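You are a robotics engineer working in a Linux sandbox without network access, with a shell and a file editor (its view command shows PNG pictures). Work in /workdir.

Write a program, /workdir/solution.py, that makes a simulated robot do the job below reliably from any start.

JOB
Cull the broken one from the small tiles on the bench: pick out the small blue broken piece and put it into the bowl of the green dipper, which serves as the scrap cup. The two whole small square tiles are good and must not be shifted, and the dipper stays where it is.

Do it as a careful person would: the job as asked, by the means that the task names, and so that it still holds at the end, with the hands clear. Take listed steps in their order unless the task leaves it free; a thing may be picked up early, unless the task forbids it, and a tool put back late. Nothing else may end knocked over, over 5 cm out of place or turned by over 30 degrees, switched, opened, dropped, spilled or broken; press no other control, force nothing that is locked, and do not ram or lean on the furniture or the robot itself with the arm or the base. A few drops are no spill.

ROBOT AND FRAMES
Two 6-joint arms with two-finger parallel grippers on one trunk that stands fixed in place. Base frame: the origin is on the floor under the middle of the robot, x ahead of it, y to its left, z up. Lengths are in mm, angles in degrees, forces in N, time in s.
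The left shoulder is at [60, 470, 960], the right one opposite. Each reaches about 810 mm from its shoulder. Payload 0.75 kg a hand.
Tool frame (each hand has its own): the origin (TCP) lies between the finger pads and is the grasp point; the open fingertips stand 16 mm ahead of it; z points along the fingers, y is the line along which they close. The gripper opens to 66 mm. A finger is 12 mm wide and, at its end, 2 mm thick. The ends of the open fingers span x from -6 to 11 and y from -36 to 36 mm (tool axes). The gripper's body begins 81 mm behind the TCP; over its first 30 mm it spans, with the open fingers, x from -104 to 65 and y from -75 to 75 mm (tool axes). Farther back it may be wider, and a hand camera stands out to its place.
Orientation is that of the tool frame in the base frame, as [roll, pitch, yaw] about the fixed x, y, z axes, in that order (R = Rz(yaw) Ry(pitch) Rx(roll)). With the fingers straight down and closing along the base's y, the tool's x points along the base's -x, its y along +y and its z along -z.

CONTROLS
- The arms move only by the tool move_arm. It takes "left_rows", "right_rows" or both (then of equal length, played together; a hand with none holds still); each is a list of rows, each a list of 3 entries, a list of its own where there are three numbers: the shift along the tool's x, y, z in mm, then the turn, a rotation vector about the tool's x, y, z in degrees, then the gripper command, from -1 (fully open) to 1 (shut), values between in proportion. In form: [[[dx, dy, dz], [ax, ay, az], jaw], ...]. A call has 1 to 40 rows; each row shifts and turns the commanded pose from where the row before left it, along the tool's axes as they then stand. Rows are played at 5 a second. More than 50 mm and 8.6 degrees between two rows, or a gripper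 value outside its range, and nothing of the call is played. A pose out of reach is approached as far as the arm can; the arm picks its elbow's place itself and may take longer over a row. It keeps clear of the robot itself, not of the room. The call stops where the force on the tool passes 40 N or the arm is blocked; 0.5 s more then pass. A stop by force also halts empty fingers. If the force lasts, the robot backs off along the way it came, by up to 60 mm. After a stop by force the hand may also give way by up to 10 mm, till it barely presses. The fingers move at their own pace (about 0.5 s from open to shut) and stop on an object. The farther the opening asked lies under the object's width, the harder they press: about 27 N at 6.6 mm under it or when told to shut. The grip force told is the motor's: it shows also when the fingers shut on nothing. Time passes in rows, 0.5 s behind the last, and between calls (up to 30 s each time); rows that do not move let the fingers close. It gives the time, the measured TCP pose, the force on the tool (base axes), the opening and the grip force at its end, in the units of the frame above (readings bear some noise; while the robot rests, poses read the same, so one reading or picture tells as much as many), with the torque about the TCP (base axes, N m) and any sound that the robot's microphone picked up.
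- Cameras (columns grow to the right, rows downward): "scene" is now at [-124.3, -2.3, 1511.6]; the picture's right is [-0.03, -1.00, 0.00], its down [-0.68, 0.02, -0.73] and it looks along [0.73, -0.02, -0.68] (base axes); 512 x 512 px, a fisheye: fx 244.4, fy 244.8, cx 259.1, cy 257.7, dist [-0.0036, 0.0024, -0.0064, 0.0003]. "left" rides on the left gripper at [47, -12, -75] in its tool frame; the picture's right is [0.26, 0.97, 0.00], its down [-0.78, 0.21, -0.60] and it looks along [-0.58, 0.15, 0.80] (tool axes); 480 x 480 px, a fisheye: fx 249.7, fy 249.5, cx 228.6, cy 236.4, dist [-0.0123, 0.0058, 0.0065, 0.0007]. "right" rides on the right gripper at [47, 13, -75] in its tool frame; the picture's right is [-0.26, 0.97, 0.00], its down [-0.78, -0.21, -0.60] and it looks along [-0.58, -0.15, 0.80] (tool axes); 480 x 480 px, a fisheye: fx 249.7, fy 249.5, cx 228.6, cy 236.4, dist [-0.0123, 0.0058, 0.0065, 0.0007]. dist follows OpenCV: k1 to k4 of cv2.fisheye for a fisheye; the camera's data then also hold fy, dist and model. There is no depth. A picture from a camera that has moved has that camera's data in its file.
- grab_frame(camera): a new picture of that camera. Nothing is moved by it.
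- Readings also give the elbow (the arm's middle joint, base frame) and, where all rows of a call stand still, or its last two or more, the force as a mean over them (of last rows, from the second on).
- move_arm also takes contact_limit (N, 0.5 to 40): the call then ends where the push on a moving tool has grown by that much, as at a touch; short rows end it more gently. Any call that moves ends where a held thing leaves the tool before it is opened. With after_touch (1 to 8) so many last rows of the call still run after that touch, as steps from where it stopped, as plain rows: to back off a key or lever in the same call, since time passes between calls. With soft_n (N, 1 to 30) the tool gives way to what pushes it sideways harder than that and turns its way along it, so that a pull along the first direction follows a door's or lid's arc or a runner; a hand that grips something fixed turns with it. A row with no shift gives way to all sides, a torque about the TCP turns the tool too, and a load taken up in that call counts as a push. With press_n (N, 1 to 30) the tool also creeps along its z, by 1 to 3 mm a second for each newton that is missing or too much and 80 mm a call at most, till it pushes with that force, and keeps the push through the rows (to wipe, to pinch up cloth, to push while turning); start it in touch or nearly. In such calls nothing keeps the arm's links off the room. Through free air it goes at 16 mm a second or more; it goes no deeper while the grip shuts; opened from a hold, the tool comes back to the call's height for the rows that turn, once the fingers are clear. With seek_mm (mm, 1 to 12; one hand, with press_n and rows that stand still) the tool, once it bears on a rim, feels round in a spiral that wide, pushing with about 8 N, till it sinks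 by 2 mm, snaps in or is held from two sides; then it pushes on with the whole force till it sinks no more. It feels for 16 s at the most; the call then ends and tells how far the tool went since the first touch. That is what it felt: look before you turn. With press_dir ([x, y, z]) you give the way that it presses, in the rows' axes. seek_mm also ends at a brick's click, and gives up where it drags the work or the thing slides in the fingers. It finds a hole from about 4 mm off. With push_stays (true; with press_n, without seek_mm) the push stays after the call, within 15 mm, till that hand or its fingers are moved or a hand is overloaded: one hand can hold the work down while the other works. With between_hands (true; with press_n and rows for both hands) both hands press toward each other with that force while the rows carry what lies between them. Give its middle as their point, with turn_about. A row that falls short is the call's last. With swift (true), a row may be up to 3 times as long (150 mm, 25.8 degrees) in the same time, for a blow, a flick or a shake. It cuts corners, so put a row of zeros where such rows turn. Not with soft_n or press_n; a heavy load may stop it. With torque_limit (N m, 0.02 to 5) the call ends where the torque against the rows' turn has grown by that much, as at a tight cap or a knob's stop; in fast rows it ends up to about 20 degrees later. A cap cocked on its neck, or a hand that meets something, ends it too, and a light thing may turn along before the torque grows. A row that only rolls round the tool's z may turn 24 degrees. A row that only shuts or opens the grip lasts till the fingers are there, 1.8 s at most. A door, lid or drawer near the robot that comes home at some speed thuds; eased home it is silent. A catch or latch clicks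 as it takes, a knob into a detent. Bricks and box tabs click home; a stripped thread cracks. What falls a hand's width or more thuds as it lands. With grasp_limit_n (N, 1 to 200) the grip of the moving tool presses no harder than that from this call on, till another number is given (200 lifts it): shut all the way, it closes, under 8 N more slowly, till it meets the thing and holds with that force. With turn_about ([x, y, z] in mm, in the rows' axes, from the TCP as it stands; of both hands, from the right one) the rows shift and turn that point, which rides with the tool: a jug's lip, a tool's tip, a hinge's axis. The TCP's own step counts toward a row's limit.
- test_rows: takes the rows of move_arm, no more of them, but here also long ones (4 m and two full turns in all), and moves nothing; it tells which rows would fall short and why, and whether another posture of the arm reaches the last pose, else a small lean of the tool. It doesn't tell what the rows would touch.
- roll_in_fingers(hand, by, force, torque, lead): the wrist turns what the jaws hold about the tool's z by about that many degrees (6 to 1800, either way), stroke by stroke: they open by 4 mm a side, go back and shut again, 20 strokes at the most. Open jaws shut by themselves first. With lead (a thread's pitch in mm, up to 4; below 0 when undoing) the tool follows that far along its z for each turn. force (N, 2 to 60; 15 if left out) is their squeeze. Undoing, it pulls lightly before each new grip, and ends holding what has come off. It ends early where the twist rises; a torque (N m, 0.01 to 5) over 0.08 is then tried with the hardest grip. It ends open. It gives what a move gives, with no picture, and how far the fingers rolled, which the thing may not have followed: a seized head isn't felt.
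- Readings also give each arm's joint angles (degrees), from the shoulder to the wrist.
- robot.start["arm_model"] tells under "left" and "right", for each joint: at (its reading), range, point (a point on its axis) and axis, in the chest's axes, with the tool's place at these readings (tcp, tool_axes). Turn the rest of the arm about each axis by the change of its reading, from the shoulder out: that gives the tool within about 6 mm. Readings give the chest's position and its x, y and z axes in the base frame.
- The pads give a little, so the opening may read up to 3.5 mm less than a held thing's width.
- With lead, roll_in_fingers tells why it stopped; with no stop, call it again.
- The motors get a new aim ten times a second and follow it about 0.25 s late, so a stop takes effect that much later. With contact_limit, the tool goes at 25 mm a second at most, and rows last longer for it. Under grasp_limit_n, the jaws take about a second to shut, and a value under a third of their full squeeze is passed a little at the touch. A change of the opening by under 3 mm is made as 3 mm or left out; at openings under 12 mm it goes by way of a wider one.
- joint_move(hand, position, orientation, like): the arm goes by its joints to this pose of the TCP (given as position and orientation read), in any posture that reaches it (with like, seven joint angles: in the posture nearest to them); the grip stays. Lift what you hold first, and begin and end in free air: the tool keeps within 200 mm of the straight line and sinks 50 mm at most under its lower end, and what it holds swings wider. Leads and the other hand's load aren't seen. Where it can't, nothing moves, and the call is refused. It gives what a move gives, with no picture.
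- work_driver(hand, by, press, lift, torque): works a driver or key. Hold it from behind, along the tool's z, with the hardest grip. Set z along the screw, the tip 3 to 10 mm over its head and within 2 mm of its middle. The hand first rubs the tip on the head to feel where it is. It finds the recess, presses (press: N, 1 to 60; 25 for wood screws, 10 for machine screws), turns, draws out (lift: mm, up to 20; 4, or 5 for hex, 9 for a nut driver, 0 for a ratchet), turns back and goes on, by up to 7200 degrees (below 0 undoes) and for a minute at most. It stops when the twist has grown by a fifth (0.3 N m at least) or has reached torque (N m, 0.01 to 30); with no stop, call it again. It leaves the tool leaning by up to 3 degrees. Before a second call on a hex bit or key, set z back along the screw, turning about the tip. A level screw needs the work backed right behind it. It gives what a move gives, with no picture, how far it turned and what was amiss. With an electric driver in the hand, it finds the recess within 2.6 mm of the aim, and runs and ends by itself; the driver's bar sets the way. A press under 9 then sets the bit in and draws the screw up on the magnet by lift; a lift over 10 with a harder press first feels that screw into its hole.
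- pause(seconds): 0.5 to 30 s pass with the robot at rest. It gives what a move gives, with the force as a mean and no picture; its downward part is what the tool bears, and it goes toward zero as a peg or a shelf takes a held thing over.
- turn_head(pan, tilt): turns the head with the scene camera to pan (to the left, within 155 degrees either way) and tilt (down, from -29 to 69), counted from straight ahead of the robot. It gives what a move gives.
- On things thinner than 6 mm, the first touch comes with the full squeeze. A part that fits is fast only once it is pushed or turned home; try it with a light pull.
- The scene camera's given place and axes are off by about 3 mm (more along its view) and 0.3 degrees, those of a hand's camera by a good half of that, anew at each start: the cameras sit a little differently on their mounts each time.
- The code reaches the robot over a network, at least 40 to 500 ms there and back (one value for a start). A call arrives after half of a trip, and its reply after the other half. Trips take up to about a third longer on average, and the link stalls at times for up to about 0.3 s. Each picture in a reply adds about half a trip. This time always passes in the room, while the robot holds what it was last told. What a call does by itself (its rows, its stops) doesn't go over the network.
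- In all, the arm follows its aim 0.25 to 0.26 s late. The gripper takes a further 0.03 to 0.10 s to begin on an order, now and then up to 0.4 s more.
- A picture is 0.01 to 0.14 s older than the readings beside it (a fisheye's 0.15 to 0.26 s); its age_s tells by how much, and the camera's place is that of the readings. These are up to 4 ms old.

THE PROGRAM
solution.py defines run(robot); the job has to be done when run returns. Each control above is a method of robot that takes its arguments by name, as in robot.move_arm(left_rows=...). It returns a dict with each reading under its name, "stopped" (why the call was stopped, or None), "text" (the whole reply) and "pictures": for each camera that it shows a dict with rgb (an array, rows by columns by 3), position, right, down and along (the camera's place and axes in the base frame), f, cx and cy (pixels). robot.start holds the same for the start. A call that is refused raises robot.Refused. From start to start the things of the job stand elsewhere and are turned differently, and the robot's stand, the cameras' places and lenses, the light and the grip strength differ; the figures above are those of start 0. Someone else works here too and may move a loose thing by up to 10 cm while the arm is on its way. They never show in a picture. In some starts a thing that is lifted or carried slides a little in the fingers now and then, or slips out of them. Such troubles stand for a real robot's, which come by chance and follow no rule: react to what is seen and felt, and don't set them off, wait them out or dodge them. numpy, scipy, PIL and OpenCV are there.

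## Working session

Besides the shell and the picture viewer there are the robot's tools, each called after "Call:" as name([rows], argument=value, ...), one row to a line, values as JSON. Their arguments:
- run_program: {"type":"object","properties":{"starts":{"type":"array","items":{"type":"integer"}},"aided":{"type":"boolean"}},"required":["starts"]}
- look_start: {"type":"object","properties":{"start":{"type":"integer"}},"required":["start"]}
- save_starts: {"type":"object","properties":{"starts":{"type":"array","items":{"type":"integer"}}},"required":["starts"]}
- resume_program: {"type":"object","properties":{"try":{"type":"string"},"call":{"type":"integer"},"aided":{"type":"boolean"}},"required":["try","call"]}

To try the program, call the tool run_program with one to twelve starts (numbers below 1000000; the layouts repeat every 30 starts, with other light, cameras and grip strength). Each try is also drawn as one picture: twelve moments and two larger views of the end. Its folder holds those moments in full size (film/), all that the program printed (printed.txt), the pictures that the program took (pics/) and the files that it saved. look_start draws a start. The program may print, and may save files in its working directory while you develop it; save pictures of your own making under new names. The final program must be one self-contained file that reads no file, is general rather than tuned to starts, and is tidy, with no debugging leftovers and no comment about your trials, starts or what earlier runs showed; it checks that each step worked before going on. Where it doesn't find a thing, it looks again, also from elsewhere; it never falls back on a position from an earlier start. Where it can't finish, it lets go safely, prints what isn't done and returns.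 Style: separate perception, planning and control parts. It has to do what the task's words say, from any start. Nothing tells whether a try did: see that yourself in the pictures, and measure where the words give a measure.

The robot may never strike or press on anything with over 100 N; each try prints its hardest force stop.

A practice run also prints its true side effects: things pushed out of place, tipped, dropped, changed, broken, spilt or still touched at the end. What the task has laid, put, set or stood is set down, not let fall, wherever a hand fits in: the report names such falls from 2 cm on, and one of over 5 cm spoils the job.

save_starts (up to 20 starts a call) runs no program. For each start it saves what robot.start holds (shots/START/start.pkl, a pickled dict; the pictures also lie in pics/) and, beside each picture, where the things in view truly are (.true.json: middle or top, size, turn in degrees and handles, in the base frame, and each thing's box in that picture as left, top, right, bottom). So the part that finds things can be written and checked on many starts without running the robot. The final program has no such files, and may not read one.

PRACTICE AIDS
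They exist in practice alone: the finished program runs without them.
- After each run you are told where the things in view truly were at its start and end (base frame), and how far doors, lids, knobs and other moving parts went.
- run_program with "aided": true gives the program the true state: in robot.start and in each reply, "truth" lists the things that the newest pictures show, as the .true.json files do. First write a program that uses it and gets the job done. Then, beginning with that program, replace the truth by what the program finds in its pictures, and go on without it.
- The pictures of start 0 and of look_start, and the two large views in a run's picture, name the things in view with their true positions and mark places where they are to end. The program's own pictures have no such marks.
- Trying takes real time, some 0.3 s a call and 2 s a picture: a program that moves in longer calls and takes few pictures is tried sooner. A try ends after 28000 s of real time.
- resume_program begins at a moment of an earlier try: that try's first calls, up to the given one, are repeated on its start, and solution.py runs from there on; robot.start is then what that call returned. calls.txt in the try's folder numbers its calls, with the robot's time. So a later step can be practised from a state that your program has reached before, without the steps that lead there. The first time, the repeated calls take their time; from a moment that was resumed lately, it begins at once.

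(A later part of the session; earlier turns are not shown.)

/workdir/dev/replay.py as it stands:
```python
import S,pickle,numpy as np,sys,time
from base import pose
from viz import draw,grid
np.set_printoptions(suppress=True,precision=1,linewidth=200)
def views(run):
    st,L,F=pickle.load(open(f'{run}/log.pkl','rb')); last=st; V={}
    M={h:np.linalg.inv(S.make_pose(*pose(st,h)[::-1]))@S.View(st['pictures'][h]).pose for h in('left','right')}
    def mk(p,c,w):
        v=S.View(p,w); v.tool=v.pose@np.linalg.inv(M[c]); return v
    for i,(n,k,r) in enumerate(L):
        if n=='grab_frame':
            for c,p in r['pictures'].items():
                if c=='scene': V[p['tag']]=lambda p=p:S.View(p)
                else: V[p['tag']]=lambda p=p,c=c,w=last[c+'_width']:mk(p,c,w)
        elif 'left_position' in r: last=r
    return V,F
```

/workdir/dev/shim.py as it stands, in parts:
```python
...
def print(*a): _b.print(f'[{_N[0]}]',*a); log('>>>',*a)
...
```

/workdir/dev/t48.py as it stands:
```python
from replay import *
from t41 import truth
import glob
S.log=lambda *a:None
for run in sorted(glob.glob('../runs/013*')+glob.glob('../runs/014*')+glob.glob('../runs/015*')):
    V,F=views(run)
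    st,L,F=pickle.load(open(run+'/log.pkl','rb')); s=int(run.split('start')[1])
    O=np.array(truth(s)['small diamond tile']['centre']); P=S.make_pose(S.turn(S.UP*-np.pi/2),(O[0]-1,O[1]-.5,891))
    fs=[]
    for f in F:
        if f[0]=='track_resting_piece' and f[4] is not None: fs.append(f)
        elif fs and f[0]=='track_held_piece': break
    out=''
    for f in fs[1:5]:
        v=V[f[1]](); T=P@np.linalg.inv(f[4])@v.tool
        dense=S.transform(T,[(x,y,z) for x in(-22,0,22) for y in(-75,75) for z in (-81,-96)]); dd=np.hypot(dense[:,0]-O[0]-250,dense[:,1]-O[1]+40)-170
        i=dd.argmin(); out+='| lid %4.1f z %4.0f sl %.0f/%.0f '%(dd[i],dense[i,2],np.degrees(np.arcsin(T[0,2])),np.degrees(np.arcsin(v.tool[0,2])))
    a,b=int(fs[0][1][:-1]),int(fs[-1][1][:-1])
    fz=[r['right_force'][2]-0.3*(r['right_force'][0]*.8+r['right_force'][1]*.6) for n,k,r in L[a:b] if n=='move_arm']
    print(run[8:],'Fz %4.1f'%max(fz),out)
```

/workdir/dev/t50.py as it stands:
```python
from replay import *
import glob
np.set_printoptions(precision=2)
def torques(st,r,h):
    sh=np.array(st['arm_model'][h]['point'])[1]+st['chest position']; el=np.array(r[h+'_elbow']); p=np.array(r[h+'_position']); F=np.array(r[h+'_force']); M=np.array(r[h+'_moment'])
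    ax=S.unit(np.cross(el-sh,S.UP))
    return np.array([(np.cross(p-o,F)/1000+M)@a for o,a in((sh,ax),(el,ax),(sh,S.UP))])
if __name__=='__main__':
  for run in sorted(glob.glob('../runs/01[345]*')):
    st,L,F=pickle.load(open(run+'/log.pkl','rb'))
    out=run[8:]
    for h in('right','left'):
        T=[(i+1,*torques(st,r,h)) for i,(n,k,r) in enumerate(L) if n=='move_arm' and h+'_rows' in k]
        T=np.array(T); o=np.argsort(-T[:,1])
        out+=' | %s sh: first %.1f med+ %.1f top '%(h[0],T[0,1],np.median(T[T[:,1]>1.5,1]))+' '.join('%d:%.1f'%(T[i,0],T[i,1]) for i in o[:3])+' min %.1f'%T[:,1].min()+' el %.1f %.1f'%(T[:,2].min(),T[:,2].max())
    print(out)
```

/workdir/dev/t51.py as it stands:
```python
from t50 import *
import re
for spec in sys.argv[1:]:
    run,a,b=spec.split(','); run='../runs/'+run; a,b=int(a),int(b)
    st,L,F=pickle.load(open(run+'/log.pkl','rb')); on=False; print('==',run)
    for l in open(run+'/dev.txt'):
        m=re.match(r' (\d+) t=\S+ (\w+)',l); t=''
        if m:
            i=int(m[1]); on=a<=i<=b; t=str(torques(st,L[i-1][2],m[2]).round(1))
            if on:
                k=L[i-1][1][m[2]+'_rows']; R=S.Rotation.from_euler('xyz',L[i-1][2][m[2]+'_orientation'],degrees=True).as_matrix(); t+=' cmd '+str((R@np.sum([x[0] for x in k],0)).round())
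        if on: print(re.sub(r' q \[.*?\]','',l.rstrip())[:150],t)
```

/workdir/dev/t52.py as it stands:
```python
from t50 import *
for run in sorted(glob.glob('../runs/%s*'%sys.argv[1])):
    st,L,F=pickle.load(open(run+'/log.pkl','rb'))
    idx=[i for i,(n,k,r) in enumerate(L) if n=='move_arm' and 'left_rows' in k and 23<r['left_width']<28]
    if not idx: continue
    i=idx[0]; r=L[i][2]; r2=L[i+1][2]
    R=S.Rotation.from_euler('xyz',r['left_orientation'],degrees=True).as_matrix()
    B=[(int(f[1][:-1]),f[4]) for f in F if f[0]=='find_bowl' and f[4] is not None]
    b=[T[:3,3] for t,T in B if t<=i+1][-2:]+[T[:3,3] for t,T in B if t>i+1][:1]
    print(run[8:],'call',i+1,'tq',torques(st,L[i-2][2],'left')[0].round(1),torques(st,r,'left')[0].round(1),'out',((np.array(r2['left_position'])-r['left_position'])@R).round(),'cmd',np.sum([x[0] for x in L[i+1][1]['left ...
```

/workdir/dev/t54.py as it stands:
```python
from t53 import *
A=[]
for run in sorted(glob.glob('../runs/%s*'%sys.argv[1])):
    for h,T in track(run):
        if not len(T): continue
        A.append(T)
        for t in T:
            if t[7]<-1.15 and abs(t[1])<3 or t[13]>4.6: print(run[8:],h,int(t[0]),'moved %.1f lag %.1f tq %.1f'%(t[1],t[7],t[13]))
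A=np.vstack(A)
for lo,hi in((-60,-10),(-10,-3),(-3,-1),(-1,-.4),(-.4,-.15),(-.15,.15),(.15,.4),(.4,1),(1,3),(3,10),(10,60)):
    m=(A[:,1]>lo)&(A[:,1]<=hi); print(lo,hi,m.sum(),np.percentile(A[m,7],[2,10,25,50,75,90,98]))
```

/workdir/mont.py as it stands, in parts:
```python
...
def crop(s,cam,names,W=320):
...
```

```bash
cd /workdir/dev; sed -i "s#sorted(glob.glob('../runs/013\*')+glob.glob('../runs/014\*')+glob.glob('../runs/015\*'))#sorted(glob.glob('../runs/'+sys.argv[1]+'*'))#" t48.py; python3 t48.py 019; python3 t52.py 019; python3 t54.py 019; for r in 182 210; do python3 t51.py 019_start$r,14,200 | grep -v "tilt\|peak" | cut -c1-175; done
```

```text
019_start182 Fz  6.1 | lid 16.6 z 1010 sl 3/3 | lid 15.9 z 1002 sl 4/3 | lid 15.0 z  986 sl 4/3 
019_start187 Fz  7.0 | lid 15.0 z 1016 sl 4/3 | lid 14.8 z 1002 sl 4/3 | lid 14.6 z  988 sl 5/4 
019_start210 Fz  6.3 | lid 14.9 z 1018 sl 4/1 | lid 15.9 z  997 sl 4/1 | lid 13.8 z  986 sl 4/1 
019_start214 Fz  6.1 | lid 28.3 z 1020 sl 8/6 | lid 12.3 z 1015 sl 3/2 | lid 14.6 z  995 sl 3/2 | lid 14.2 z  986 sl 3/3 
019_start218 Fz  5.8 | lid  9.8 z 1013 sl 2/4 | lid 14.1 z 1004 sl 5/7 | lid 13.6 z  988 sl 6/7 
019_start220 Fz  5.8 | lid 16.2 z 1011 sl 4/4 | lid 16.7 z 1000 sl 4/4 | lid 16.3 z  987 sl 5/4 
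019_start224 Fz  5.8 | lid 16.2 z 1013 sl 4/4 | lid 13.8 z 1000 sl 5/5 | lid 14.8 z  988 sl 5/5 
019_start232 Fz  5.7 | lid 15.2 z 1015 sl 4/4 | lid 16.3 z 1003 sl 5/4 | lid 15.5 z  991 sl 4/3 
019_start235 Fz  5.3 | lid 10.3 z 1021 sl 2/4 | lid 20.6 z 1007 sl 7/7 | lid 16.6 z  988 sl 7/7 
019_start237 Fz  5.3 | lid 15.7 z 1011 sl 4/3 | lid 16.5 z  998 sl 4/3 | lid 16.5 z  988 sl 5/3 
019_start73 Fz  5.7 | lid 14.9 z 1017 sl 4/3 | lid 15.5 z  995 sl 3/3 | lid 13.0 z  990 sl 4/3 
019_start83 Fz  6.6 | lid 15.0 z 1013 sl 4/2 | lid 16.7 z  996 sl 5/2 | lid 15.2 z  989 sl 5/2 
019_start182 call 76 tq 0.4 -2.3 out [ -2.  -3. -55.] cmd [-15.  -3. -83.] bowl [[-1.0, -1.0, -0.0], [13.0, 4.0, 4.0]]
019_start187 call 75 tq 2.1 -3.3 out [ -6.   8. -54.] cmd [-15.   6. -80.] bowl [[0.0, 1.0, -1.0], [9.0, -5.0, 0.0]]
019_start210 call 82 tq -0.5 3.3 out [  7.  -2. -59.] cmd [ 20.  -6. -85.] bowl [[-1.0, -1.0, 0.0], [1.0, 2.0, 0.0]]
019_start214 call 79 tq 0.6 -2.1 out [ -3.  -3. -63.] cmd [ -8.  -7. -86.] bowl [[1.0, 0.0, -1.0], [6.0, -4.0, -0.0]]
019_start218 call 71 tq -3.0 -3.4 out [  0.   9. -56.] cmd [ -1.   5. -81.] bowl [[1.0, 0.0, 0.0], [4.0, 3.0, -1.0]]
019_start220 call 68 tq -0.9 -3.4 out [  3.   9. -56.] cmd [  0.   4. -81.] bowl [[1.0, 1.0, 1.0], [7.0, 4.0, -0.0]]
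019_start224 call 76 tq -0.3 -0.2 out [  6.  -5. -61.] cmd [  5.   4. -89.] bowl [[-1.0, -3.0, 3.0], [-4.0, 1.0, -3.0]]
019_start232 call 74 tq -0.6 -1.8 out [  3.  -5. -58.] cmd [ 10.  -1. -82.] bowl [[3.0, -1.0, -1.0], [-0.0, -2.0, 2.0]]
019_start235 call 75 tq -2.6 -2.5 out [  3.   2. -58.] cmd [  3.  15. -81.] bowl [[0.0, -1.0, -0.0], [4.0, 3.0, -1.0]]
019_start237 call 72 tq -0.6 -3.4 out [  5.   1. -61.] cmd [ 17.  -1. -86.] bowl [[-0.0, 1.0, 0.0], [0.0, -1.0, 0.0]]
019_start73 call 80 tq 0.7 3.5 out [ -6.   6. -57.] cmd [-20.   9. -83.] bowl [[-0.0, -0.0, -0.0], [0.0, 3.0, 2.0]]
019_start83 call 78 tq -0.3 3.9 out [ -3. -10. -56.] cmd [ -7.  -5. -78.] bowl [[-1.0, 13.0, -5.0], [1.0, -21.0, 5.0]]
-60 -10 40 [-1.01 -0.75 -0.65 -0.53 -0.39 -0.22 -0.05]
-10 -3 57 [-1.03 -0.81 -0.7  -0.5  -0.34 -0.18  0.09]
-3 -1 56 [-0.77 -0.66 -0.54 -0.44 -0.3  -0.15  0.06]
-1 -0.4 76 [-0.9  -0.74 -0.59 -0.38 -0.14  0.14  0.59]
-0.4 -0.15 80 [-0.81 -0.68 -0.55 -0.4  -0.23 -0.05  0.25]
-0.15 0.15 189 [-0.76 -0.58 -0.43 -0.24  1.77  1.96  2.09]
0.15 0.4 29 [0.86 1.52 1.67 1.86 1.92 1.98 2.38]
0.4 1 20 [-0.38  0.97  1.33  1.67  1.97  2.13  2.2 ]
1 3 10 [-0.26 -0.13  1.53  1.98  2.26  2.31  2.34]
3 10 35 [-0.27  1.53  1.77  2.02  2.08  2.24  2.36]
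10 60 59 [-0.06  0.36  0.5   0.69  0.86  0.96  1.06]
== ../runs/019_start182
 14 t=35.0 right n=21 [539.2, -135.3, 982.7] F [3.9, 4.0, 8.6] w 65.9 0.0 T4.4 [4.4 3.5 0.6] cmd [  88.  258. -146.]
   [15r] find_resting_piece q=0.88 (array([ 550.4, -138.3,  887.1]), array([ -7.6, -14.3,  -3.9])) 
 16 t=38.1 right n=3 [539.2, -135.8, 981.3] F [2.1, 1.0, 6.4] w 65.9 0.0 T3.3 [ 3.3  2.3 -0.2] cmd [0. 0. 0.]
 17 t=40.9 right n=10 [548.9, -159.4, 944.2] F [-29.2, -14.0, -6.8] w 65.9 0.1 T-4.1 [-4.  -8.   2.1] cmd [  7. -22. -35.]
 18 t=43.1 right n=7 [550.0, -159.6, 950.2] F [-12.9, -6.5, -8.2] w 65.9 0.0 T-4.5 [-4.5 -4.9  0.7] cmd [ 1. -0. 22.]
 19 t=44.7 right n=4 [550.2, -159.6, 950.7] F [14.3, 6.5, 2.5] w 65.9 0.1 T1.1 [ 1.1  3.2 -1.2] cmd [-1. -0. -2.]
 20 t=46.4 right n=4 [549.5, -159.7, 946.5] F [26.5, 14.5, 4.6] w 65.9 0.2 T2.6 [ 2.6  6.8 -1. ] cmd [-1. -0. -2.]
   [21r] track_resting_piece q=0.88 (array([ 548.5, -135.6,  884.7]), array([-1.9,  2.8, -2.4])) [-3.6 -2.2  0.2] 
      gap 45 miss [ 7.1 -2.6 -0.5] 
 22 t=50.0 right n=9 [548.5, -150.4, 930.9] F [2.2, 0.8, 5.7] w 65.9 0.0 T3.0 [ 3.   1.9 -0.2] cmd [ -1.   9. -37.]
 23 t=51.6 right n=4 [546.2, -148.8, 924.6] F [8.7, 4.2, 5.4] w 65.9 0.0 T3.1 [ 3.   3.4 -0.7] cmd [-2.  1. -3.]
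 24 t=53.4 right n=5 [545.5, -148.8, 923.7] F [-5.5, -3.4, -0.6] w 65.9 0.3 T-0.1 [-0.2 -1.1  0.1] cmd [ 0. -0.  3.]
 25 t=55.0 right n=4 [544.4, -149.4, 924.8] F [-23.5, -12.5, -5.3] w 65.9 0.1 T-3.6 [-3.6 -6.8  1.4] cmd [ 1. -0.  4.]
   [26r] track_resting_piece q=0.87 (array([ 548.7, -135.3,  886.9]), array([0.2, 0.2, 2.2])) [ 0.  -1.3 -0.5] 
      gap 25 miss [1.9 3.5 4.9] 
 27 t=58.1 right n=6 [548.9, -146.8, 921.6] F [-27.1, -15.4, -4.7] w 65.9 0.1 T-3.7 [-3.7 -7.7  1.2] cmd [ 4.  4. -8.]
 28 t=59.9 right n=5 [548.7, -145.8, 921.0] F [4.3, 0.4, 5.8] w 65.9 0.0 T3.5 [ 3.5  2.6 -1.2] cmd [-2.  1. -5.]
 29 t=61.7 right n=5 [546.6, -145.9, 916.0] F [-0.9, -0.1, 2.8] w 65.9 0.0 T1.6 [1.6 0.8 0.3] cmd [-2. -0. -4.]
   [30r] track_resting_piece q=0.85 (array([ 548.9, -134.5,  887.2]), array([0.1, 0.8, 0.3])) [-0.1  0.6  0.5] 
      gap 12 miss [1.2 2.  1.3] 
 31 t=64.6 right n=5 [545.9, -144.5, 908.6] F [-14.0, -9.1, 1.1] w 65.9 0.2 T-0.6 [-0.6 -3.7  0.2] cmd [ 1.  2. -6.]
 32 t=66.4 right n=5 [546.8, -144.1, 907.6] F [-8.7, -6.4, 2.9] w 65.9 0.1 T0.8 [ 0.8 -1.7 -0.3] cmd [ 0.  0. -2.]
 33 t=68.2 right n=5 [547.1, -143.8, 906.0] F [-5.7, -4.7, 3.6] w 65.9 0.1 T1.3 [ 1.3 -0.9 -0.4] cmd [ 0.  0. -2.]
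   [34r] track_resting_piece q=0.88 (array([ 549. , -133.5,  887. ]), array([ 0.2,  1. , -0.2])) [-0.2 -0.   0.1] 
      gap 0 miss [ 1.6  2.  -0.4] 
 35 t=70.8 right n=3 [547.2, -143.5, 905.2] F [-23.5, -14.4, -1.0] w 43.0 24.7 T-1.8 [-1.8 -5.9  0.7] cmd [0. 0. 0.]
 36 t=73.4 right n=9 [539.8, -143.8, 947.7] F [2.8, 0.9, -8.6] w 43.0 25.3 T-4.6 [-4.6 -1.9 -0.5] cmd [-4.  2. 74.]
   [37r] track_held_piece q=1.00 (array([ 536.5, -131.7,  928.7]), array([ 2. ,  2.6, -0.4])) [ 1.3  3.2 -2.9] 
 38 t=78.5 right n=16 [551.7, -32.0, 1020.1] F [6.7, 3.6, 5.7] w 43.0 25.1 T3.0 [ 2.9  3.  -0.9] cmd [ 4. 76. 71.]
 39 t=80.5 right n=6 [550.6, -30.2, 1002.1] F [3.9, 1.4, 6.1] w 43.0 24.6 T3.5 [ 3.5  2.7 -0.6] cmd [ -1.   2. -19.]
   [40r] track_held_piece q=0.96 (array([548.1, -10.4, 996. ]), array([-0.6, -2.2,  0.2])) [-1.3  0.7  0.8] 
 41 t=86.0 left n=19 [513.5, 50.8, 1090.4] F [-16.6, 13.9, -5.7] w 65.9 0.1 T-1.0 [-0.9 -5.4 -0.9] cmd [ 229. -186.   68.]
   [42l] track_piece q=0.94 (array([552.4, -16.2, 997.8]), array([ 4.2, -5.8,  1.8])) [ 3.8 -2.7 -4. ] 
 43 t=89.0 left n=3 [514.1, 50.0, 1090.6] F [-17.6, 11.3, -6.6] w 52.1 0.0 T-1.2 [-1.  -5.2 -2.1] cmd [0. 0. 0.]
 44 t=91.8 left n=10 [530.1, 42.0, 1047.2] F [-20.5, 12.9, -5.4] w 52.1 0.1 T-1.2 [-1.1 -5.7 -2.6] cmd [ 19.  -5. -43.]
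 45 t=93.6 left n=5 [534.1, 45.5, 1047.0] F [-21.7, 11.7, -5.2] w 52.1 0.0 T-1.0 [-0.9 -5.6 -3.4] cmd [ 3.  3. -0.]
   [46l] track_piece q=0.91 (array([549.6, -15.9, 997.1]), array([-2.8,  0.3, -0.7])) [ 0.8 -0.1  0.4] 
      gap 60 miss [-3.6  1.1 -0.3] 
 47 t=97.1 left n=8 [541.0, 24.8, 1028.8] F [-20.4, 15.6, -3.6] w 52.1 0.0 T-0.9 [-0.9 -5.6 -1.8] cmd [  5. -24. -18.]
 48 t=99.5 left n=8 [540.3, 21.6, 1031.8] F [18.7, -10.6, 1.6] w 52.1 0.0 T-0.8 [-0.8  3.4  3. ] cmd [-5. -1. 25.]
 49 t=101.4 left n=5 [538.6, 21.2, 1026.5] F [12.0, -8.2, -3.2] w 52.1 0.1 T-2.8 [-2.8  1.   1.7] cmd [-2.  1. -3.]
 50 t=103.2 left n=5 [537.5, 21.2, 1026.9] F [12.3, -9.0, -3.3] w 52.1 0.0 T-2.9 [-2.9  1.1  1.5] cmd [0. 1. 2.]
   [51l] track_piece q=0.90 (array([547.2, -15.3, 997.2]), array([-2.4,  0.6,  0.1])) [-0.3  1.2 -0.3] 
      gap 30 miss [0.5 0.7 2.5] 
 52 t=107.2 left n=10 [545.1, 3.0, 1016.0] F [-22.2, 16.7, -4.7] w 52.1 0.1 T-1.6 [-1.6 -6.  -2.3] cmd [ 10. -23. -37.]
 53 t=109.0 left n=5 [545.7, 0.6, 1011.0] F [-22.0, 16.5, -4.1] w 52.1 0.0 T-1.3 [-1.3 -5.7 -2.3] cmd [ 0. -2. -5.]
   [54l] track_piece q=0.80 (array([546.6, -15.7, 996.2]), array([-0.6, -0.4, -1.1])) [-0.1  0.8  0.8] 
      gap 0 miss [-1.1 -0.  -0.9] 
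 55 t=111.9 left n=3 [546.1, 0.4, 1010.7] F [-10.8, 10.7, -0.3] w 17.2 24.8 T0.3 [ 0.3 -2.6 -0. ] cmd [0. 0. 0.]
 56 t=113.6 right n=3 [550.0, -29.5, 994.5] F [-12.2, -7.7, -2.6] w 65.9 0.0 T-1.1 [-1.  -3.   1.5] cmd [0. 0. 0.]
 57 t=116.6 right n=11 [543.0, -78.1, 1031.3] F [19.7, 10.5, 0.5] w 65.9 0.0 T-1.0 [-1.   3.7 -3. ] cmd [ -8. -51.  55.]
 58 t=122.2 right n=24 [283.1, -268.1, 1137.5] F [9.8, 7.8, 6.4] w 65.9 0.1 T0.1 [ 0.1  3.9 -0.1] cmd [-202.   84.  190.]
 59 t=127.9 left n=17 [526.1, 95.2, 1013.0] F [-24.3, 18.8, -9.2] w 17.2 24.9 T-4.2 [-4.2 -8.1 -0.4] cmd [-3. 72. 33.]
   [60l] track_held_piece q=0.92 (array([525.9,  90.2, 991.9]), array([ 0.1, -1. ,  0.7])) [-0.5 -1.8  0.3] 
   [60l] find_bowl q=0.75 (array([538.4,  69.6, 921.4]), array([ 0.5,  1. , -2. ])) [ 0.5 -0.3  0.1] 
      plan 23.7 12.3 [28. -9. 68.  3.] [11. 35.] 
 61 t=130.8 left n=3 [529.9, 93.4, 1004.2] F [-12.3, 8.7, -1.9] w 17.2 25.0 T-0.9 [-0.9 -3.3 -0.6] cmd [  1.  -1. -12.]
 62 t=133.0 left n=7 [532.8, 86.8, 986.4] F [-8.1, 6.6, 0.4] w 17.2 25.0 T0.6 [ 0.5 -1.5  0. ] cmd [  2.  -6. -18.]
   [63l] track_held_piece q=0.97 (array([532.3,  82.2, 965.7]), array([-0.2,  0.2,  0.4])) [ 0.  -0.2  0.2] 
   [63l] find_bowl q=0.67 (array([537.4,  69.1, 922. ]), array([-1. , -0.5,  0.6])) [ 0.4 -0.4  0.2] 
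      plan 23.6 12.2 [29. -9. 67.  3.] [11. 36.] 
      gap 70 miss [-1.4  0.9  0. ] 
 64 t=136.2 left n=7 [534.6, 80.3, 964.7] F [5.6, -3.4, 6.7] w 17.2 25.2 T3.7 [3.7 3.2 0.6] cmd [  2.  -7. -24.]
 65 t=138.0 left n=5 [534.2, 80.4, 959.5] F [7.9, -5.0, 6.9] w 17.2 25.1 T3.8 [3.8 3.8 0.7] cmd [-0.  0. -2.]
 66 t=140.2 left n=7 [533.2, 80.9, 959.5] F [15.9, -11.1, 0.5] w 17.2 25.3 T-0.0 [-0.   3.3  0.9] cmd [ 0.  0. 21.]
   [67l] track_held_piece q=0.97 (array([532.3,  76.3, 939.1]), array([-0.3,  0.1,  0.5])) [-0.1 -0.3 -0.4] 
   [67l] find_bowl q=0.58 (array([536.4,  68.2, 921.6]), array([-1. , -0.9, -0.3])) [ 0.2 -0.7  0.3] 
      plan 23.6 12.1 [28. -9. 68.  3.] [ 9. 37.] 
      gap 45 miss [2.  0.8 1.3] 
 68 t=143.7 left n=9 [535.6, 74.7, 939.5] F [-23.4, 18.3, -4.7] w 17.2 25.1 T-3.9 [-3.9 -7.8 -0.6] cmd [  4.  -8. -39.]
 69 t=145.6 left n=5 [537.3, 72.7, 939.2] F [-14.3, 11.8, -0.6] w 17.2 25.3 T-1.1 [-1.1 -4.1 -0.2] cmd [ 1. -2. -2.]
 70 t=147.4 left n=5 [536.9, 71.8, 936.9] F [-21.3, 18.0, -4.1] w 17.2 25.1 T-3.1 [-3.1 -6.8  0.1] cmd [-0.  0. -2.]
   [71l] track_held_piece q=0.92 (array([536.4,  67.4, 915.8]), array([ 0.3, -0.1, -0.2])) [ 0.  -0.1  0. ] 
   [71l] find_bowl q=0.58 (array([535.6,  67.2, 920.9]), array([-0.8, -1. , -0.8])) [ 0.5 -0.3  0.1] 
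      plan 23.6 12.1 [29. -8. 67.  3.] [ 8. 39.] 
      gap 20 miss [-0.6  0.3  0.7] 
 72 t=150.7 left n=6 [538.9, 68.6, 928.6] F [-4.7, 4.9, 3.1] w 17.2 24.6 T1.4 [ 1.4 -0.5  0.4] cmd [  1.  -3. -11.]
 73 t=152.4 left n=4 [539.7, 67.2, 923.9] F [0.8, 0.4, 4.1] w 17.2 25.1 T2.2 [2.2 1.2 0.4] cmd [-0. -1. -6.]
 74 t=154.2 left n=5 [538.6, 67.0, 918.1] F [-7.6, 6.5, 0.7] w 17.2 24.9 T0.4 [ 0.4 -1.4  0.1] cmd [-1. -0. -4.]
   [75l] find_bowl q=0.54 (array([535.1,  66.6, 920.8]), array([-0.5, -0.6, -0. ])) [ 0.6 -0.3  0.1] 
 76 t=156.2 left n=3 [537.9, 67.0, 917.3] F [-19.9, 15.8, -2.5] w 25.2 0.2 T-2.3 [-2.3 -5.8 -0.4] cmd [0. 0. 0.]
 77 t=159.2 left n=11 [528.2, 80.7, 970.0] F [-2.2, 0.7, -9.2] w 25.2 0.0 T-5.2 [-5.2 -3.3 -0.5] cmd [-4. 15. 83.]
 78 t=160.8 left n=3 [528.7, 81.3, 973.2] F [6.5, -6.9, -4.8] w 65.9 0.1 T-3.1 [-3.1 -0.2 -0.7] cmd [0. 0. 0.]
   [79l] find_bowl q=0.42 (array([547.8,  70.1, 924.4]), array([12.2,  2.9,  3.6])) [-0.5  1.5 -0.6] 
      blue 595 
 80 t=165.8 left n=18 [283.2, 269.2, 1136.9] F [12.4, -9.4, 9.1] w 65.9 0.0 T0.3 [0.3 5.  0.4] cmd [-255.   66.  206.]
   [82s] spot_piece [594.  82. 891.] 
>>> The broken piece lies in the dipper's bowl. 
== ../runs/019_start210
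 14 t=39.9 right n=21 [483.2, -135.5, 982.9] F [2.9, 1.6, 6.8] w 66.0 0.2 T3.2 [ 3.2  2.7 -0.3] cmd [  50.  224. -150.]
   [15r] find_resting_piece q=0.90 (array([ 497. , -132.2,  886.4]), array([-5. , -8.2, -4.6])) 
 16 t=43.6 right n=3 [482.9, -135.6, 981.8] F [0.1, 0.8, 4.5] w 66.0 0.1 T2.1 [2.1 1.4 0.3] cmd [0. 0. 0.]
 17 t=46.2 right n=9 [499.5, -156.1, 941.7] F [-17.2, -9.2, -3.5] w 66.0 0.0 T-2.0 [-1.9 -5.4  1.3] cmd [ 12. -16. -38.]
 18 t=48.4 right n=7 [499.3, -155.3, 944.8] F [-2.3, -0.4, -8.1] w 66.0 0.1 T-4.1 [-4.1 -2.8  0.4] cmd [ 0.  1. 23.]
 19 t=50.2 right n=5 [499.8, -156.1, 947.7] F [3.6, 2.0, -6.3] w 66.0 0.1 T-3.1 [-3.1 -0.9 -0.3] cmd [-0.  0.  2.]
 20 t=51.8 right n=4 [499.7, -156.0, 948.4] F [2.8, 0.3, -5.4] w 66.0 0.1 T-2.8 [-2.8 -1.1 -0.7] cmd [-1.  1. -1.]
   [21r] track_resting_piece q=0.87 (array([ 498.3, -129.3,  893. ]), array([1.3, 2.9, 6.6])) [ 0.5 -2.9  0.6] 
      gap 45 miss [ 6.2 -2.7  3.8] 
 22 t=55.0 right n=7 [497.6, -144.4, 934.5] F [21.1, 11.6, 0.2] w 66.0 0.1 T0.5 [ 0.5  5.7 -1.7] cmd [ -3.  10. -14.]
 23 t=56.9 right n=5 [496.2, -144.5, 934.5] F [21.5, 12.5, 0.0] w 66.0 0.2 T0.2 [ 0.2  5.7 -1.5] cmd [ 0. -2. -0.]
 24 t=58.5 right n=4 [497.9, -146.8, 935.2] F [9.4, 6.8, -3.8] w 66.0 0.1 T-1.5 [-1.5  1.9 -0.1] cmd [ 2. -2. -0.]
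   [25r] track_resting_piece q=0.85 (array([ 499.2, -130.4,  892.3]), array([ 0.8, -1.1, -0.7])) [ 0.1 -0.7 -0.6] 
      gap 25 miss [-0.2 -0.7 -1.3] 
 26 t=61.9 right n=8 [500.0, -145.1, 926.4] F [3.2, 1.2, 5.8] w 66.0 0.0 T2.9 [ 2.9  2.4 -0.4] cmd [ -1.   4. -31.]
 27 t=63.7 right n=5 [497.8, -143.8, 921.2] F [3.4, 1.1, 5.5] w 66.0 0.1 T2.8 [ 2.8  2.3 -0.6] cmd [-1.  1. -5.]
   [28r] track_resting_piece q=0.87 (array([ 499.9, -130.9,  892.7]), array([ 0.7, -0.5,  0.4])) [-0.3  0.5  0.2] 
      gap 12 miss [0.3 0.7 0.6] 
 29 t=66.3 right n=4 [498.8, -142.0, 914.1] F [3.8, 1.5, 5.7] w 66.0 0.1 T2.9 [ 2.9  2.5 -0.5] cmd [ 1.  2. -6.]
 30 t=67.9 right n=4 [497.9, -141.1, 911.7] F [-5.5, -4.4, 2.8] w 66.0 0.0 T0.9 [ 0.9 -1.2 -0. ] cmd [ 0.  1. -2.]
 31 t=69.5 right n=4 [498.5, -140.7, 909.6] F [-2.2, -2.5, 5.3] w 66.0 0.0 T2.4 [ 2.4  0.5 -0.3] cmd [ 0.  1. -2.]
   [32r] track_resting_piece q=0.88 (array([ 500.8, -131. ,  892.4]), array([ 0.9, -0.1, -0.3])) [ 0.  -0.4 -0.3] 
      gap 0 miss [0.6 0.8 0.4] 
 33 t=72.2 right n=3 [498.5, -140.6, 909.1] F [-4.0, -2.4, 4.5] w 43.0 31.7 T2.0 [2.  0.  0.4] cmd [0. 0. 0.]
 34 t=74.8 right n=9 [488.5, -140.3, 953.9] F [1.4, 0.3, -9.8] w 42.5 30.6 T-5.0 [-4.9 -2.6 -0.4] cmd [-4.  2. 72.]
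   [35r] track_held_piece q=1.00 (array([ 484.8, -129. ,  935. ]), array([ 0. ,  2.3, -1.5])) [ 0.4  2.1 -3. ] 
 36 t=79.8 right n=15 [505.6, -49.8, 1021.6] F [-2.8, -1.7, 2.7] w 42.5 30.6 T1.6 [1.6 0.3 0.7] cmd [19. 55. 65.]
 37 t=82.0 right n=7 [505.3, -49.9, 1005.4] F [3.1, 1.9, 5.1] w 42.2 30.5 T2.7 [ 2.6  2.2 -0.1] cmd [  1.  -0. -19.]
   [38r] track_held_piece q=0.98 (array([499.7, -30.8, 996.7]), array([-0.1, -1.1, -1.9])) [-6.  -1.4  1.4] 
 39 t=91.7 left n=38 [465.0, 25.6, 1091.8] F [-14.9, 14.4, -5.8] w 66.0 0.1 T-1.0 [-1.  -5.7 -1. ] cmd [ -59. -219.  -71.]
   [40l] track_piece q=0.88 (array([495.9, -33.4, 966.3]), array([ -3.8,  -2.6, -30.4])) [-0.4 -3.6 -4.6] 
 41 t=94.3 left n=3 [465.6, 24.8, 1092.6] F [-15.8, 12.2, -5.5] w 52.1 0.0 T-0.5 [-0.4 -4.9 -1.9] cmd [0. 0. 0.]
 42 t=98.1 left n=15 [468.7, 27.4, 1016.9] F [2.5, -1.3, 6.8] w 52.1 0.0 T3.7 [3.7 3.3 0.3] cmd [  7.   2. -82.]
 43 t=100.0 left n=5 [469.3, 29.6, 1009.4] F [1.4, -0.5, 4.4] w 52.1 0.1 T2.4 [2.3 2.  0.1] cmd [ 1.  1. -7.]
   [44l] track_piece q=0.89 (array([488.8, -38.9, 969.9]), array([-7.1, -5.5,  3.6])) [ 0.7  1.2 -1.1] 
      gap 60 miss [ 6.5 -8.2 -0.7] 
 45 t=103.6 left n=9 [464.3, 25.2, 1011.0] F [-1.1, 0.7, -9.1] w 52.1 0.1 T-5.4 [-5.3 -4.2 -0.1] cmd [-7. -6. 32.]
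 46 t=105.5 left n=5 [463.5, 21.3, 1019.9] F [15.6, -11.5, -1.9] w 52.1 0.0 T-2.5 [-2.5  2.8  2.1] cmd [-2. -2.  3.]
 47 t=107.3 left n=5 [462.1, 22.9, 1016.4] F [14.6, -13.8, -0.7] w 52.1 0.1 T-1.4 [-1.4  3.9  1.2] cmd [-1.  2. -6.]
 48 t=109.3 left n=6 [461.8, 24.6, 1015.1] F [0.2, -1.3, 0.7] w 52.1 0.1 T0.6 [ 0.6  0.7 -0.1] cmd [  1.  -0. -18.]
   [49l] track_piece q=0.90 (array([489.7, -35.1, 970.5]), array([0.9, 3.9, 0.6])) [-0.8  0.4 -0.4] 
      gap 60 miss [-3.   1.7  0.9] 
 50 t=112.7 left n=8 [470.7, 7.1, 998.1] F [-13.9, 12.7, 0.2] w 52.1 0.1 T0.6 [ 0.6 -4.  -1.5] cmd [ 12. -21. -17.]
 51 t=114.5 left n=5 [474.5, 4.0, 998.2] F [-15.4, 13.3, -1.1] w 52.1 0.0 T0.2 [ 0.2 -4.5 -1.6] cmd [ 2. -3. -0.]
 52 t=117.0 left n=8 [475.1, 2.3, 1003.9] F [18.6, -14.2, -2.2] w 52.1 0.0 T-2.6 [-2.6  3.5  2.5] cmd [-3.  2. 26.]
 53 t=118.8 left n=5 [474.1, 4.1, 999.1] F [18.3, -14.1, -2.5] w 52.1 0.0 T-2.6 [-2.7  3.4  2.4] cmd [-2.  2. -6.]
   [54l] track_piece q=0.91 (array([489.2, -33.1, 971.5]), array([-0.6,  2. ,  1. ])) [-1.2  1.2 -0.3] 
      gap 30 miss [0.  0.9 1.6] 
 55 t=122.6 left n=10 [478.2, -15.7, 986.4] F [-14.7, 13.8, -0.8] w 52.1 0.0 T-0.2 [-0.2 -4.7 -1.7] cmd [  9. -22. -33.]
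 56 t=124.4 left n=5 [480.7, -17.4, 983.4] F [-14.7, 12.9, 0.7] w 52.1 0.1 T0.7 [ 0.7 -3.9 -2.1] cmd [ 4. -1. -4.]
 57 t=126.2 left n=5 [482.1, -18.8, 981.2] F [-15.3, 13.1, 1.1] w 52.1 0.1 T1.1 [ 1.  -3.7 -2.1] cmd [ 1.  0. -1.]
 58 t=128.6 left n=8 [483.8, -18.4, 985.4] F [16.6, -15.3, -3.9] w 52.1 0.0 T-3.1 [-3.1  2.8  1.6] cmd [-1.  3. 26.]
   [59l] track_piece q=0.96 (array([490.1, -34.7, 970.9]), array([ 0.9, -1.6, -0.5])) [-0.2  0.   0.7] 
      gap 0 miss [ 1.2  1.9 -2. ] 
 60 t=131.3 left n=3 [484.0, -17.1, 984.6] F [11.3, -9.7, -0.6] w 17.3 32.1 T-0.9 [-1.   2.5  1.2] cmd [0. 0. 0.]
 61 t=132.9 right n=3 [506.9, -50.3, 997.9] F [-4.2, -2.6, -0.6] w 66.0 0.1 T-0.2 [-0.1 -0.9  0.5] cmd [0. 0. 0.]
 62 t=135.7 right n=10 [516.3, -102.5, 1027.5] F [20.5, 11.0, -1.4] w 66.0 0.1 T-2.2 [-2.2  3.  -2.8] cmd [  8. -55.  46.]
 63 t=141.3 right n=24 [282.3, -267.7, 1136.3] F [10.1, 7.5, 7.0] w 66.0 0.0 T0.0 [ 0.   3.8 -0.3] cmd [-180.   97.  154.]
 64 t=152.3 left n=40 [507.5, 63.7, 1039.9] F [-18.2, 16.8, -9.5] w 17.0 31.8 T-3.5 [-3.5 -7.6  0.1] cmd [-87.  22.   4.]
 65 t=156.1 left n=15 [524.3, 73.0, 1013.0] F [-23.3, 19.5, -7.9] w 17.0 31.9 T-3.6 [-3.6 -7.7 -0.2] cmd [  7.   8. -30.]
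   [66l] track_held_piece q=0.94 (array([532.1,  67.5, 997.3]), array([ 1. , -0.5,  5.3])) [0.6 0.7 0.3] 
   [66l] find_bowl q=0.67 (array([560.6,  54.4, 920.3]), array([ 2.5, -2.8,  2.5])) [-0.2 -0.2 -0.1] 
      plan 13.0 6.1 [  24.    2.   64. -160.] [10. 23.] 
 67 t=159.0 left n=3 [528.1, 70.0, 1005.3] F [-24.3, 20.0, -9.2] w 17.0 31.5 T-4.5 [-4.5 -8.4 -0.3] cmd [ 3. -2. -8.]
 68 t=161.0 left n=6 [536.8, 65.5, 993.7] F [-7.6, 6.1, 0.5] w 17.0 31.5 T0.3 [ 0.3 -1.6 -0.1] cmd [  8.  -3. -16.]
 69 t=162.6 left n=4 [537.2, 67.3, 988.2] F [5.9, -5.3, 5.8] w 17.0 31.7 T3.4 [ 3.4  3.4 -0.1] cmd [-1.  2. -4.]
 70 t=164.2 left n=4 [536.7, 67.9, 986.1] F [4.0, -4.1, 2.2] w 17.0 31.9 T1.6 [ 1.6  2.1 -0.3] cmd [-1.  0.  1.]
   [71l] track_held_piece q=0.97 (array([544.5,  62. , 967.8]), array([ 0.1, -0.4, -2.3])) [0.1 0.  0.3] 
   [71l] find_bowl q=0.62 (array([559.8,  53.5, 920.8]), array([-0.8, -0.9,  0.5])) [-0.4 -0.   0. ] 
      plan 15.8 5.9 [  23.    2.   64. -160.] [11. 23.] 
      gap 70 miss [-2.8 -0.7  3.1] 
 72 t=167.5 left n=7 [540.9, 64.3, 964.5] F [-23.6, 20.8, -6.6] w 17.0 32.4 T-4.4 [-4.4 -8.3  0.4] cmd [  6.  -5. -20.]
 73 t=169.1 left n=4 [543.7, 62.8, 965.8] F [-7.1, 5.4, 0.1] w 17.0 32.3 T-0.3 [-0.3 -1.9 -0.3] cmd [ 2. -1.  1.]
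   [74l] track_held_piece q=0.95 (array([551.4,  56.8, 943.5]), array([-0.2, -0.1, -4.3])) [-2.4 -2.6 -0.3] 
   [74l] find_bowl q=0.62 (array([559.6,  52. , 920.1]), array([-0.1, -1.6, -0.7])) [-0.  -0.1 -0. ] 
      plan 19.1 6.2 [  23.    2.   64. -160.] [12. 25.] 
      gap 45 miss [-0.7 -1.5  0.3] 
 75 t=172.4 left n=7 [549.1, 58.1, 943.1] F [-23.7, 20.3, -5.5] w 17.0 32.2 T-4.4 [-4.4 -8.1  0.2] cmd [  6.  -5. -24.]
   [76l] track_held_piece q=0.95 (array([556.6,  52.1, 921.6]), array([0.1, 0.1, 0.6])) [ 0.  -0.3 -0.1] 
   [76l] find_bowl q=0.62 (array([559.2,  50.7, 919.8]), array([-0.4, -1.2, -0.3])) [-0.2  0.   0. ] 
      plan 18.5 6.3 [  22.    2.   65. -160.] [12. 25.] 
      gap 20 miss [-0.5 -0.3 -1.5] 
 77 t=175.1 left n=5 [552.1, 55.5, 931.6] F [-24.2, 21.9, -4.3] w 17.0 32.0 T-4.1 [-4.1 -8.   0.7] cmd [  3.  -2. -12.]
 78 t=176.9 left n=5 [554.2, 53.7, 928.9] F [-11.3, 8.0, 1.0] w 17.0 32.1 T-0.2 [-0.2 -2.6 -0.7] cmd [ 1. -1. -5.]
 79 t=178.7 left n=5 [554.7, 54.1, 924.4] F [1.3, -1.5, 3.0] w 17.0 32.0 T1.7 [ 1.7  1.2 -0.2] cmd [ 0.  1. -4.]
 80 t=180.4 left n=4 [554.9, 54.3, 924.1] F [-11.2, 7.6, 0.4] w 17.0 31.7 T-0.5 [-0.5 -2.7 -0.9] cmd [ 1. -0. -2.]
   [81l] find_bowl q=0.62 (array([558.6,  50. , 920. ]), array([-0.6, -0.7,  0.2])) [-0.3 -0.5 -0.2] 
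 82 t=182.6 left n=3 [555.7, 53.3, 923.7] F [3.8, -3.8, 5.4] w 25.2 0.5 T3.3 [ 3.3  2.7 -0.3] cmd [0. 0. 0.]
 83 t=185.6 left n=11 [540.6, 63.3, 980.4] F [11.2, -8.7, -2.3] w 25.2 0.1 T-1.6 [-1.6  1.5  0.4] cmd [-15.   6.  86.]
 84 t=187.2 left n=3 [540.1, 63.1, 981.8] F [-0.8, 1.0, -8.5] w 66.0 0.0 T-5.0 [-5.  -3.1  0.1] cmd [0. 0. 0.]
   [85l] find_bowl q=1.00 (array([559.9,  52.3, 920. ]), array([0.7, 1.6, 0.3])) [ 0.3 -0.2 -0.1] 
      blue 629 
 86 t=193.8 left n=26 [283.3, 269.6, 1137.7] F [11.6, -7.9, 8.3] w 66.0 0.0 T0.4 [0.4 4.6 0.6] cmd [ 23. 229. 211.]
   [88s] spot_piece [574.  48. 891.] 
>>> The broken piece lies in the dipper's bowl. 
```

```bash
cd /workdir/dev; python3 t51.py 019_start83,58,200 | grep -v "peak" | cut -c1-175; cat t18.py; python3 - <<'E'
from PIL import Image
a=Image.open('/workdir/runs/019_start83/fits.png'); print(a.size); a.crop((0,a.size[1]-600,1800,a.size[1])).save('/workdir/v.png')
E
```

```text
== ../runs/019_start83
 58 t=119.6 left n=3 [524.5, 128.6, 1007.2] F [2.5, -0.8, 4.7] w 17.1 33.2 T2.2 [2.2 1.6 0.4] cmd [  1.   1. -14.]
 59 t=121.4 left n=6 [528.9, 126.4, 985.8] F [-0.1, 0.2, 4.3] w 17.1 33.6 T2.1 [ 2.1  1.  -0. ] cmd [  3.  -3. -20.]
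 60 t=123.3 left n=6 [528.2, 125.5, 982.1] F [1.1, 0.1, -5.4] w 17.1 32.8 T-3.0 [-3.  -1.6  0.4] cmd [-2. -1. 17.]
 61 t=124.9 left n=5 [527.8, 125.4, 982.6] F [6.9, -4.5, -4.2] w 17.1 32.8 T-2.4 [-2.4  0.2  0.3] cmd [-0. -0.  5.]
   [62l] track_held_piece q=0.89 (array([527.8, 125.6, 963.7]), array([-0. ,  0.1,  0.3])) [-0.1 -0.3 -0. ] 
        tilt 19 to 5 
   [62l] find_bowl q=0.62 (array([532.6, 112.2, 916. ]), array([-1. , -1.2, -0.7])) [-0.2 -0.4  0.1] 
      plan 16.0 9.7 [29. -9. 75. 52.] [ 6. 21.] 
      gap 70 miss [2.6 0.9 3.6] 
 63 t=128.2 left n=9 [530.3, 118.0, 964.2] F [-0.2, 1.1, 3.6] w 17.1 32.7 T1.8 [1.8 0.8 0.4] cmd [  4.  -7. -44.]
 64 t=129.8 left n=5 [529.2, 117.6, 958.0] F [-11.3, 7.1, -3.6] w 17.1 32.8 T-2.2 [-2.1 -3.7 -0.6] cmd [ 1.  2. -2.]
 65 t=131.9 left n=7 [532.2, 119.9, 959.5] F [11.8, -8.7, -1.7] w 17.1 33.0 T-1.1 [-1.1  1.9  0. ] cmd [ 2.  2. 21.]
   [66l] track_held_piece q=0.89 (array([532.1, 120.4, 940.8]), array([-0.1,  0.2,  0.2])) [-0.1 -0.2 -0.2] 
        tilt 19 to 4 
   [66l] find_bowl q=0.62 (array([531.7, 111.9, 915.5]), array([-0.9, -0.4, -0.6])) [ 0.  -0.4 -0. ] 
      plan 15.9 9.7 [28. -9. 76. 52.] [ 6. 21.] 
      gap 45 miss [1.6 1.5 2.1] 
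 67 t=135.2 left n=9 [537.3, 116.8, 939.7] F [0.8, -0.5, 4.5] w 17.1 32.7 T2.3 [ 2.3  1.3 -0. ] cmd [  3.  -6. -43.]
 68 t=136.9 left n=5 [534.6, 113.8, 936.0] F [5.8, -3.4, 6.6] w 17.1 32.5 T3.7 [3.7 3.2 0.4] cmd [-2. -2. -2.]
 69 t=138.3 left n=4 [534.8, 114.3, 935.5] F [-2.0, 2.2, 3.0] w 17.1 33.1 T1.5 [1.5 0.2 0.3] cmd [1. 1. 1.]
   [70l] track_held_piece q=0.94 (array([535. , 114.5, 912.3]), array([ 0.6, -0.3, -4.5])) [ 0.2 -0.5 -0.4] 
        tilt 19 to 4 
   [70l] find_bowl q=0.54 (array([530.5, 111. , 915.2]), array([-1.2, -0.8, -0.3])) [ 0.2 -0.4 -0. ] 
      plan 19.9 8.4 [30. -9. 75. 51.] [ 6. 24.] 
      gap 20 miss [2.4 3.9 2. ] 
 71 t=141.3 left n=7 [533.1, 111.4, 938.2] F [25.6, -15.5, 1.4] w 17.1 32.9 T1.5 [1.5 6.3 1.8] cmd [-3. -3. 24.]
 72 t=143.0 left n=5 [530.7, 112.1, 936.3] F [26.8, -18.3, 2.3] w 17.1 32.6 T1.9 [1.9 6.9 0.9] cmd [-2.  1. -1.]
   [73l] track_held_piece q=0.92 (array([530.6, 112.1, 913.3]), array([-0.1,  0.1,  0.2])) [-0.1  0.1 -0. ] 
        tilt 18 to 2 
   [73l] find_bowl q=0.54 (array([530.4, 110.7, 915.2]), array([-0.1, -0.3,  0.1])) [ 0.6 -0.5 -0.2] 
      plan 19.9 8.3 [28. -9. 77. 51.] [ 7. 24.] 
      gap 20 miss [ 0.6 -0.6  1.3] 
 74 t=146.4 left n=9 [532.0, 110.8, 920.9] F [-3.6, 3.4, 3.0] w 17.1 32.7 T1.2 [ 1.2 -0.4  0.2] cmd [  1.  -1. -40.]
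 75 t=148.0 left n=5 [532.4, 110.6, 920.3] F [-2.0, 2.2, 4.4] w 17.1 32.8 T2.1 [2.1 0.5 0.3] cmd [ 0. -0. -2.]
 76 t=149.7 left n=5 [532.9, 110.2, 918.6] F [-11.6, 8.6, 0.7] w 17.1 32.8 T-0.3 [-0.3 -2.9 -0.1] cmd [ 0. -0. -2.]
        tilt 19 to 9 
   [77l] find_bowl q=0.58 (array([528.9, 123.2, 909.8]), array([-1.5, 12.5, -5.5])) [-1.4 -0.3  0.5] 
 78 t=151.5 left n=3 [533.0, 110.0, 913.1] F [13.7, -7.5, 6.0] w 25.4 1.4 T3.9 [3.9 4.9 1.3] cmd [0. 0. 0.]
 79 t=154.3 left n=11 [519.9, 118.7, 967.4] F [-1.3, -0.1, -8.8] w 25.0 0.0 T-4.7 [-4.7 -2.7 -0.5] cmd [-8. 10. 77.]
 80 t=155.8 left n=3 [519.9, 118.7, 969.6] F [12.1, -9.2, -1.4] w 65.9 0.0 T-1.2 [-1.2  2.   0. ] cmd [0. 0. 0.]
        tilt 19 to -22 
   [81l] find_bowl q=0.92 (array([529.7, 102.4, 915. ]), array([-0.7, -8.3, -0.3])) [ 8.1 -1.1 -2.8] 
      blue 853 
 82 t=160.8 left n=20 [282.8, 267.7, 1138.1] F [9.2, -5.9, 4.8] w 65.9 0.0 T-0.1 [-0.1  3.2  0.5] cmd [-221.  -63.  186.]
   [84s] spot_piece None 
>>> The broken piece lies in the dipper's bowl. 
from replay import *
import cv2
ims=[]
for spec in sys.argv[1:]:
    run,*tags=spec.split(',')
    V,F=views('../runs/'+run)
    for t in tags:
        v=V[t](); im=np.clip(v.rgb,0,255).astype(np.uint8)
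        if t[-1]=='s': im=im[176:336,190:350]
        im=cv2.resize(im,(400,400),interpolation=cv2.INTER_CUBIC); cv2.putText(im,run[4:]+' '+t,(5,20),0,.6,(255,0,0),2); ims.append(im)
grid(ims,4,'../v.png')
(1800, 1500)
```

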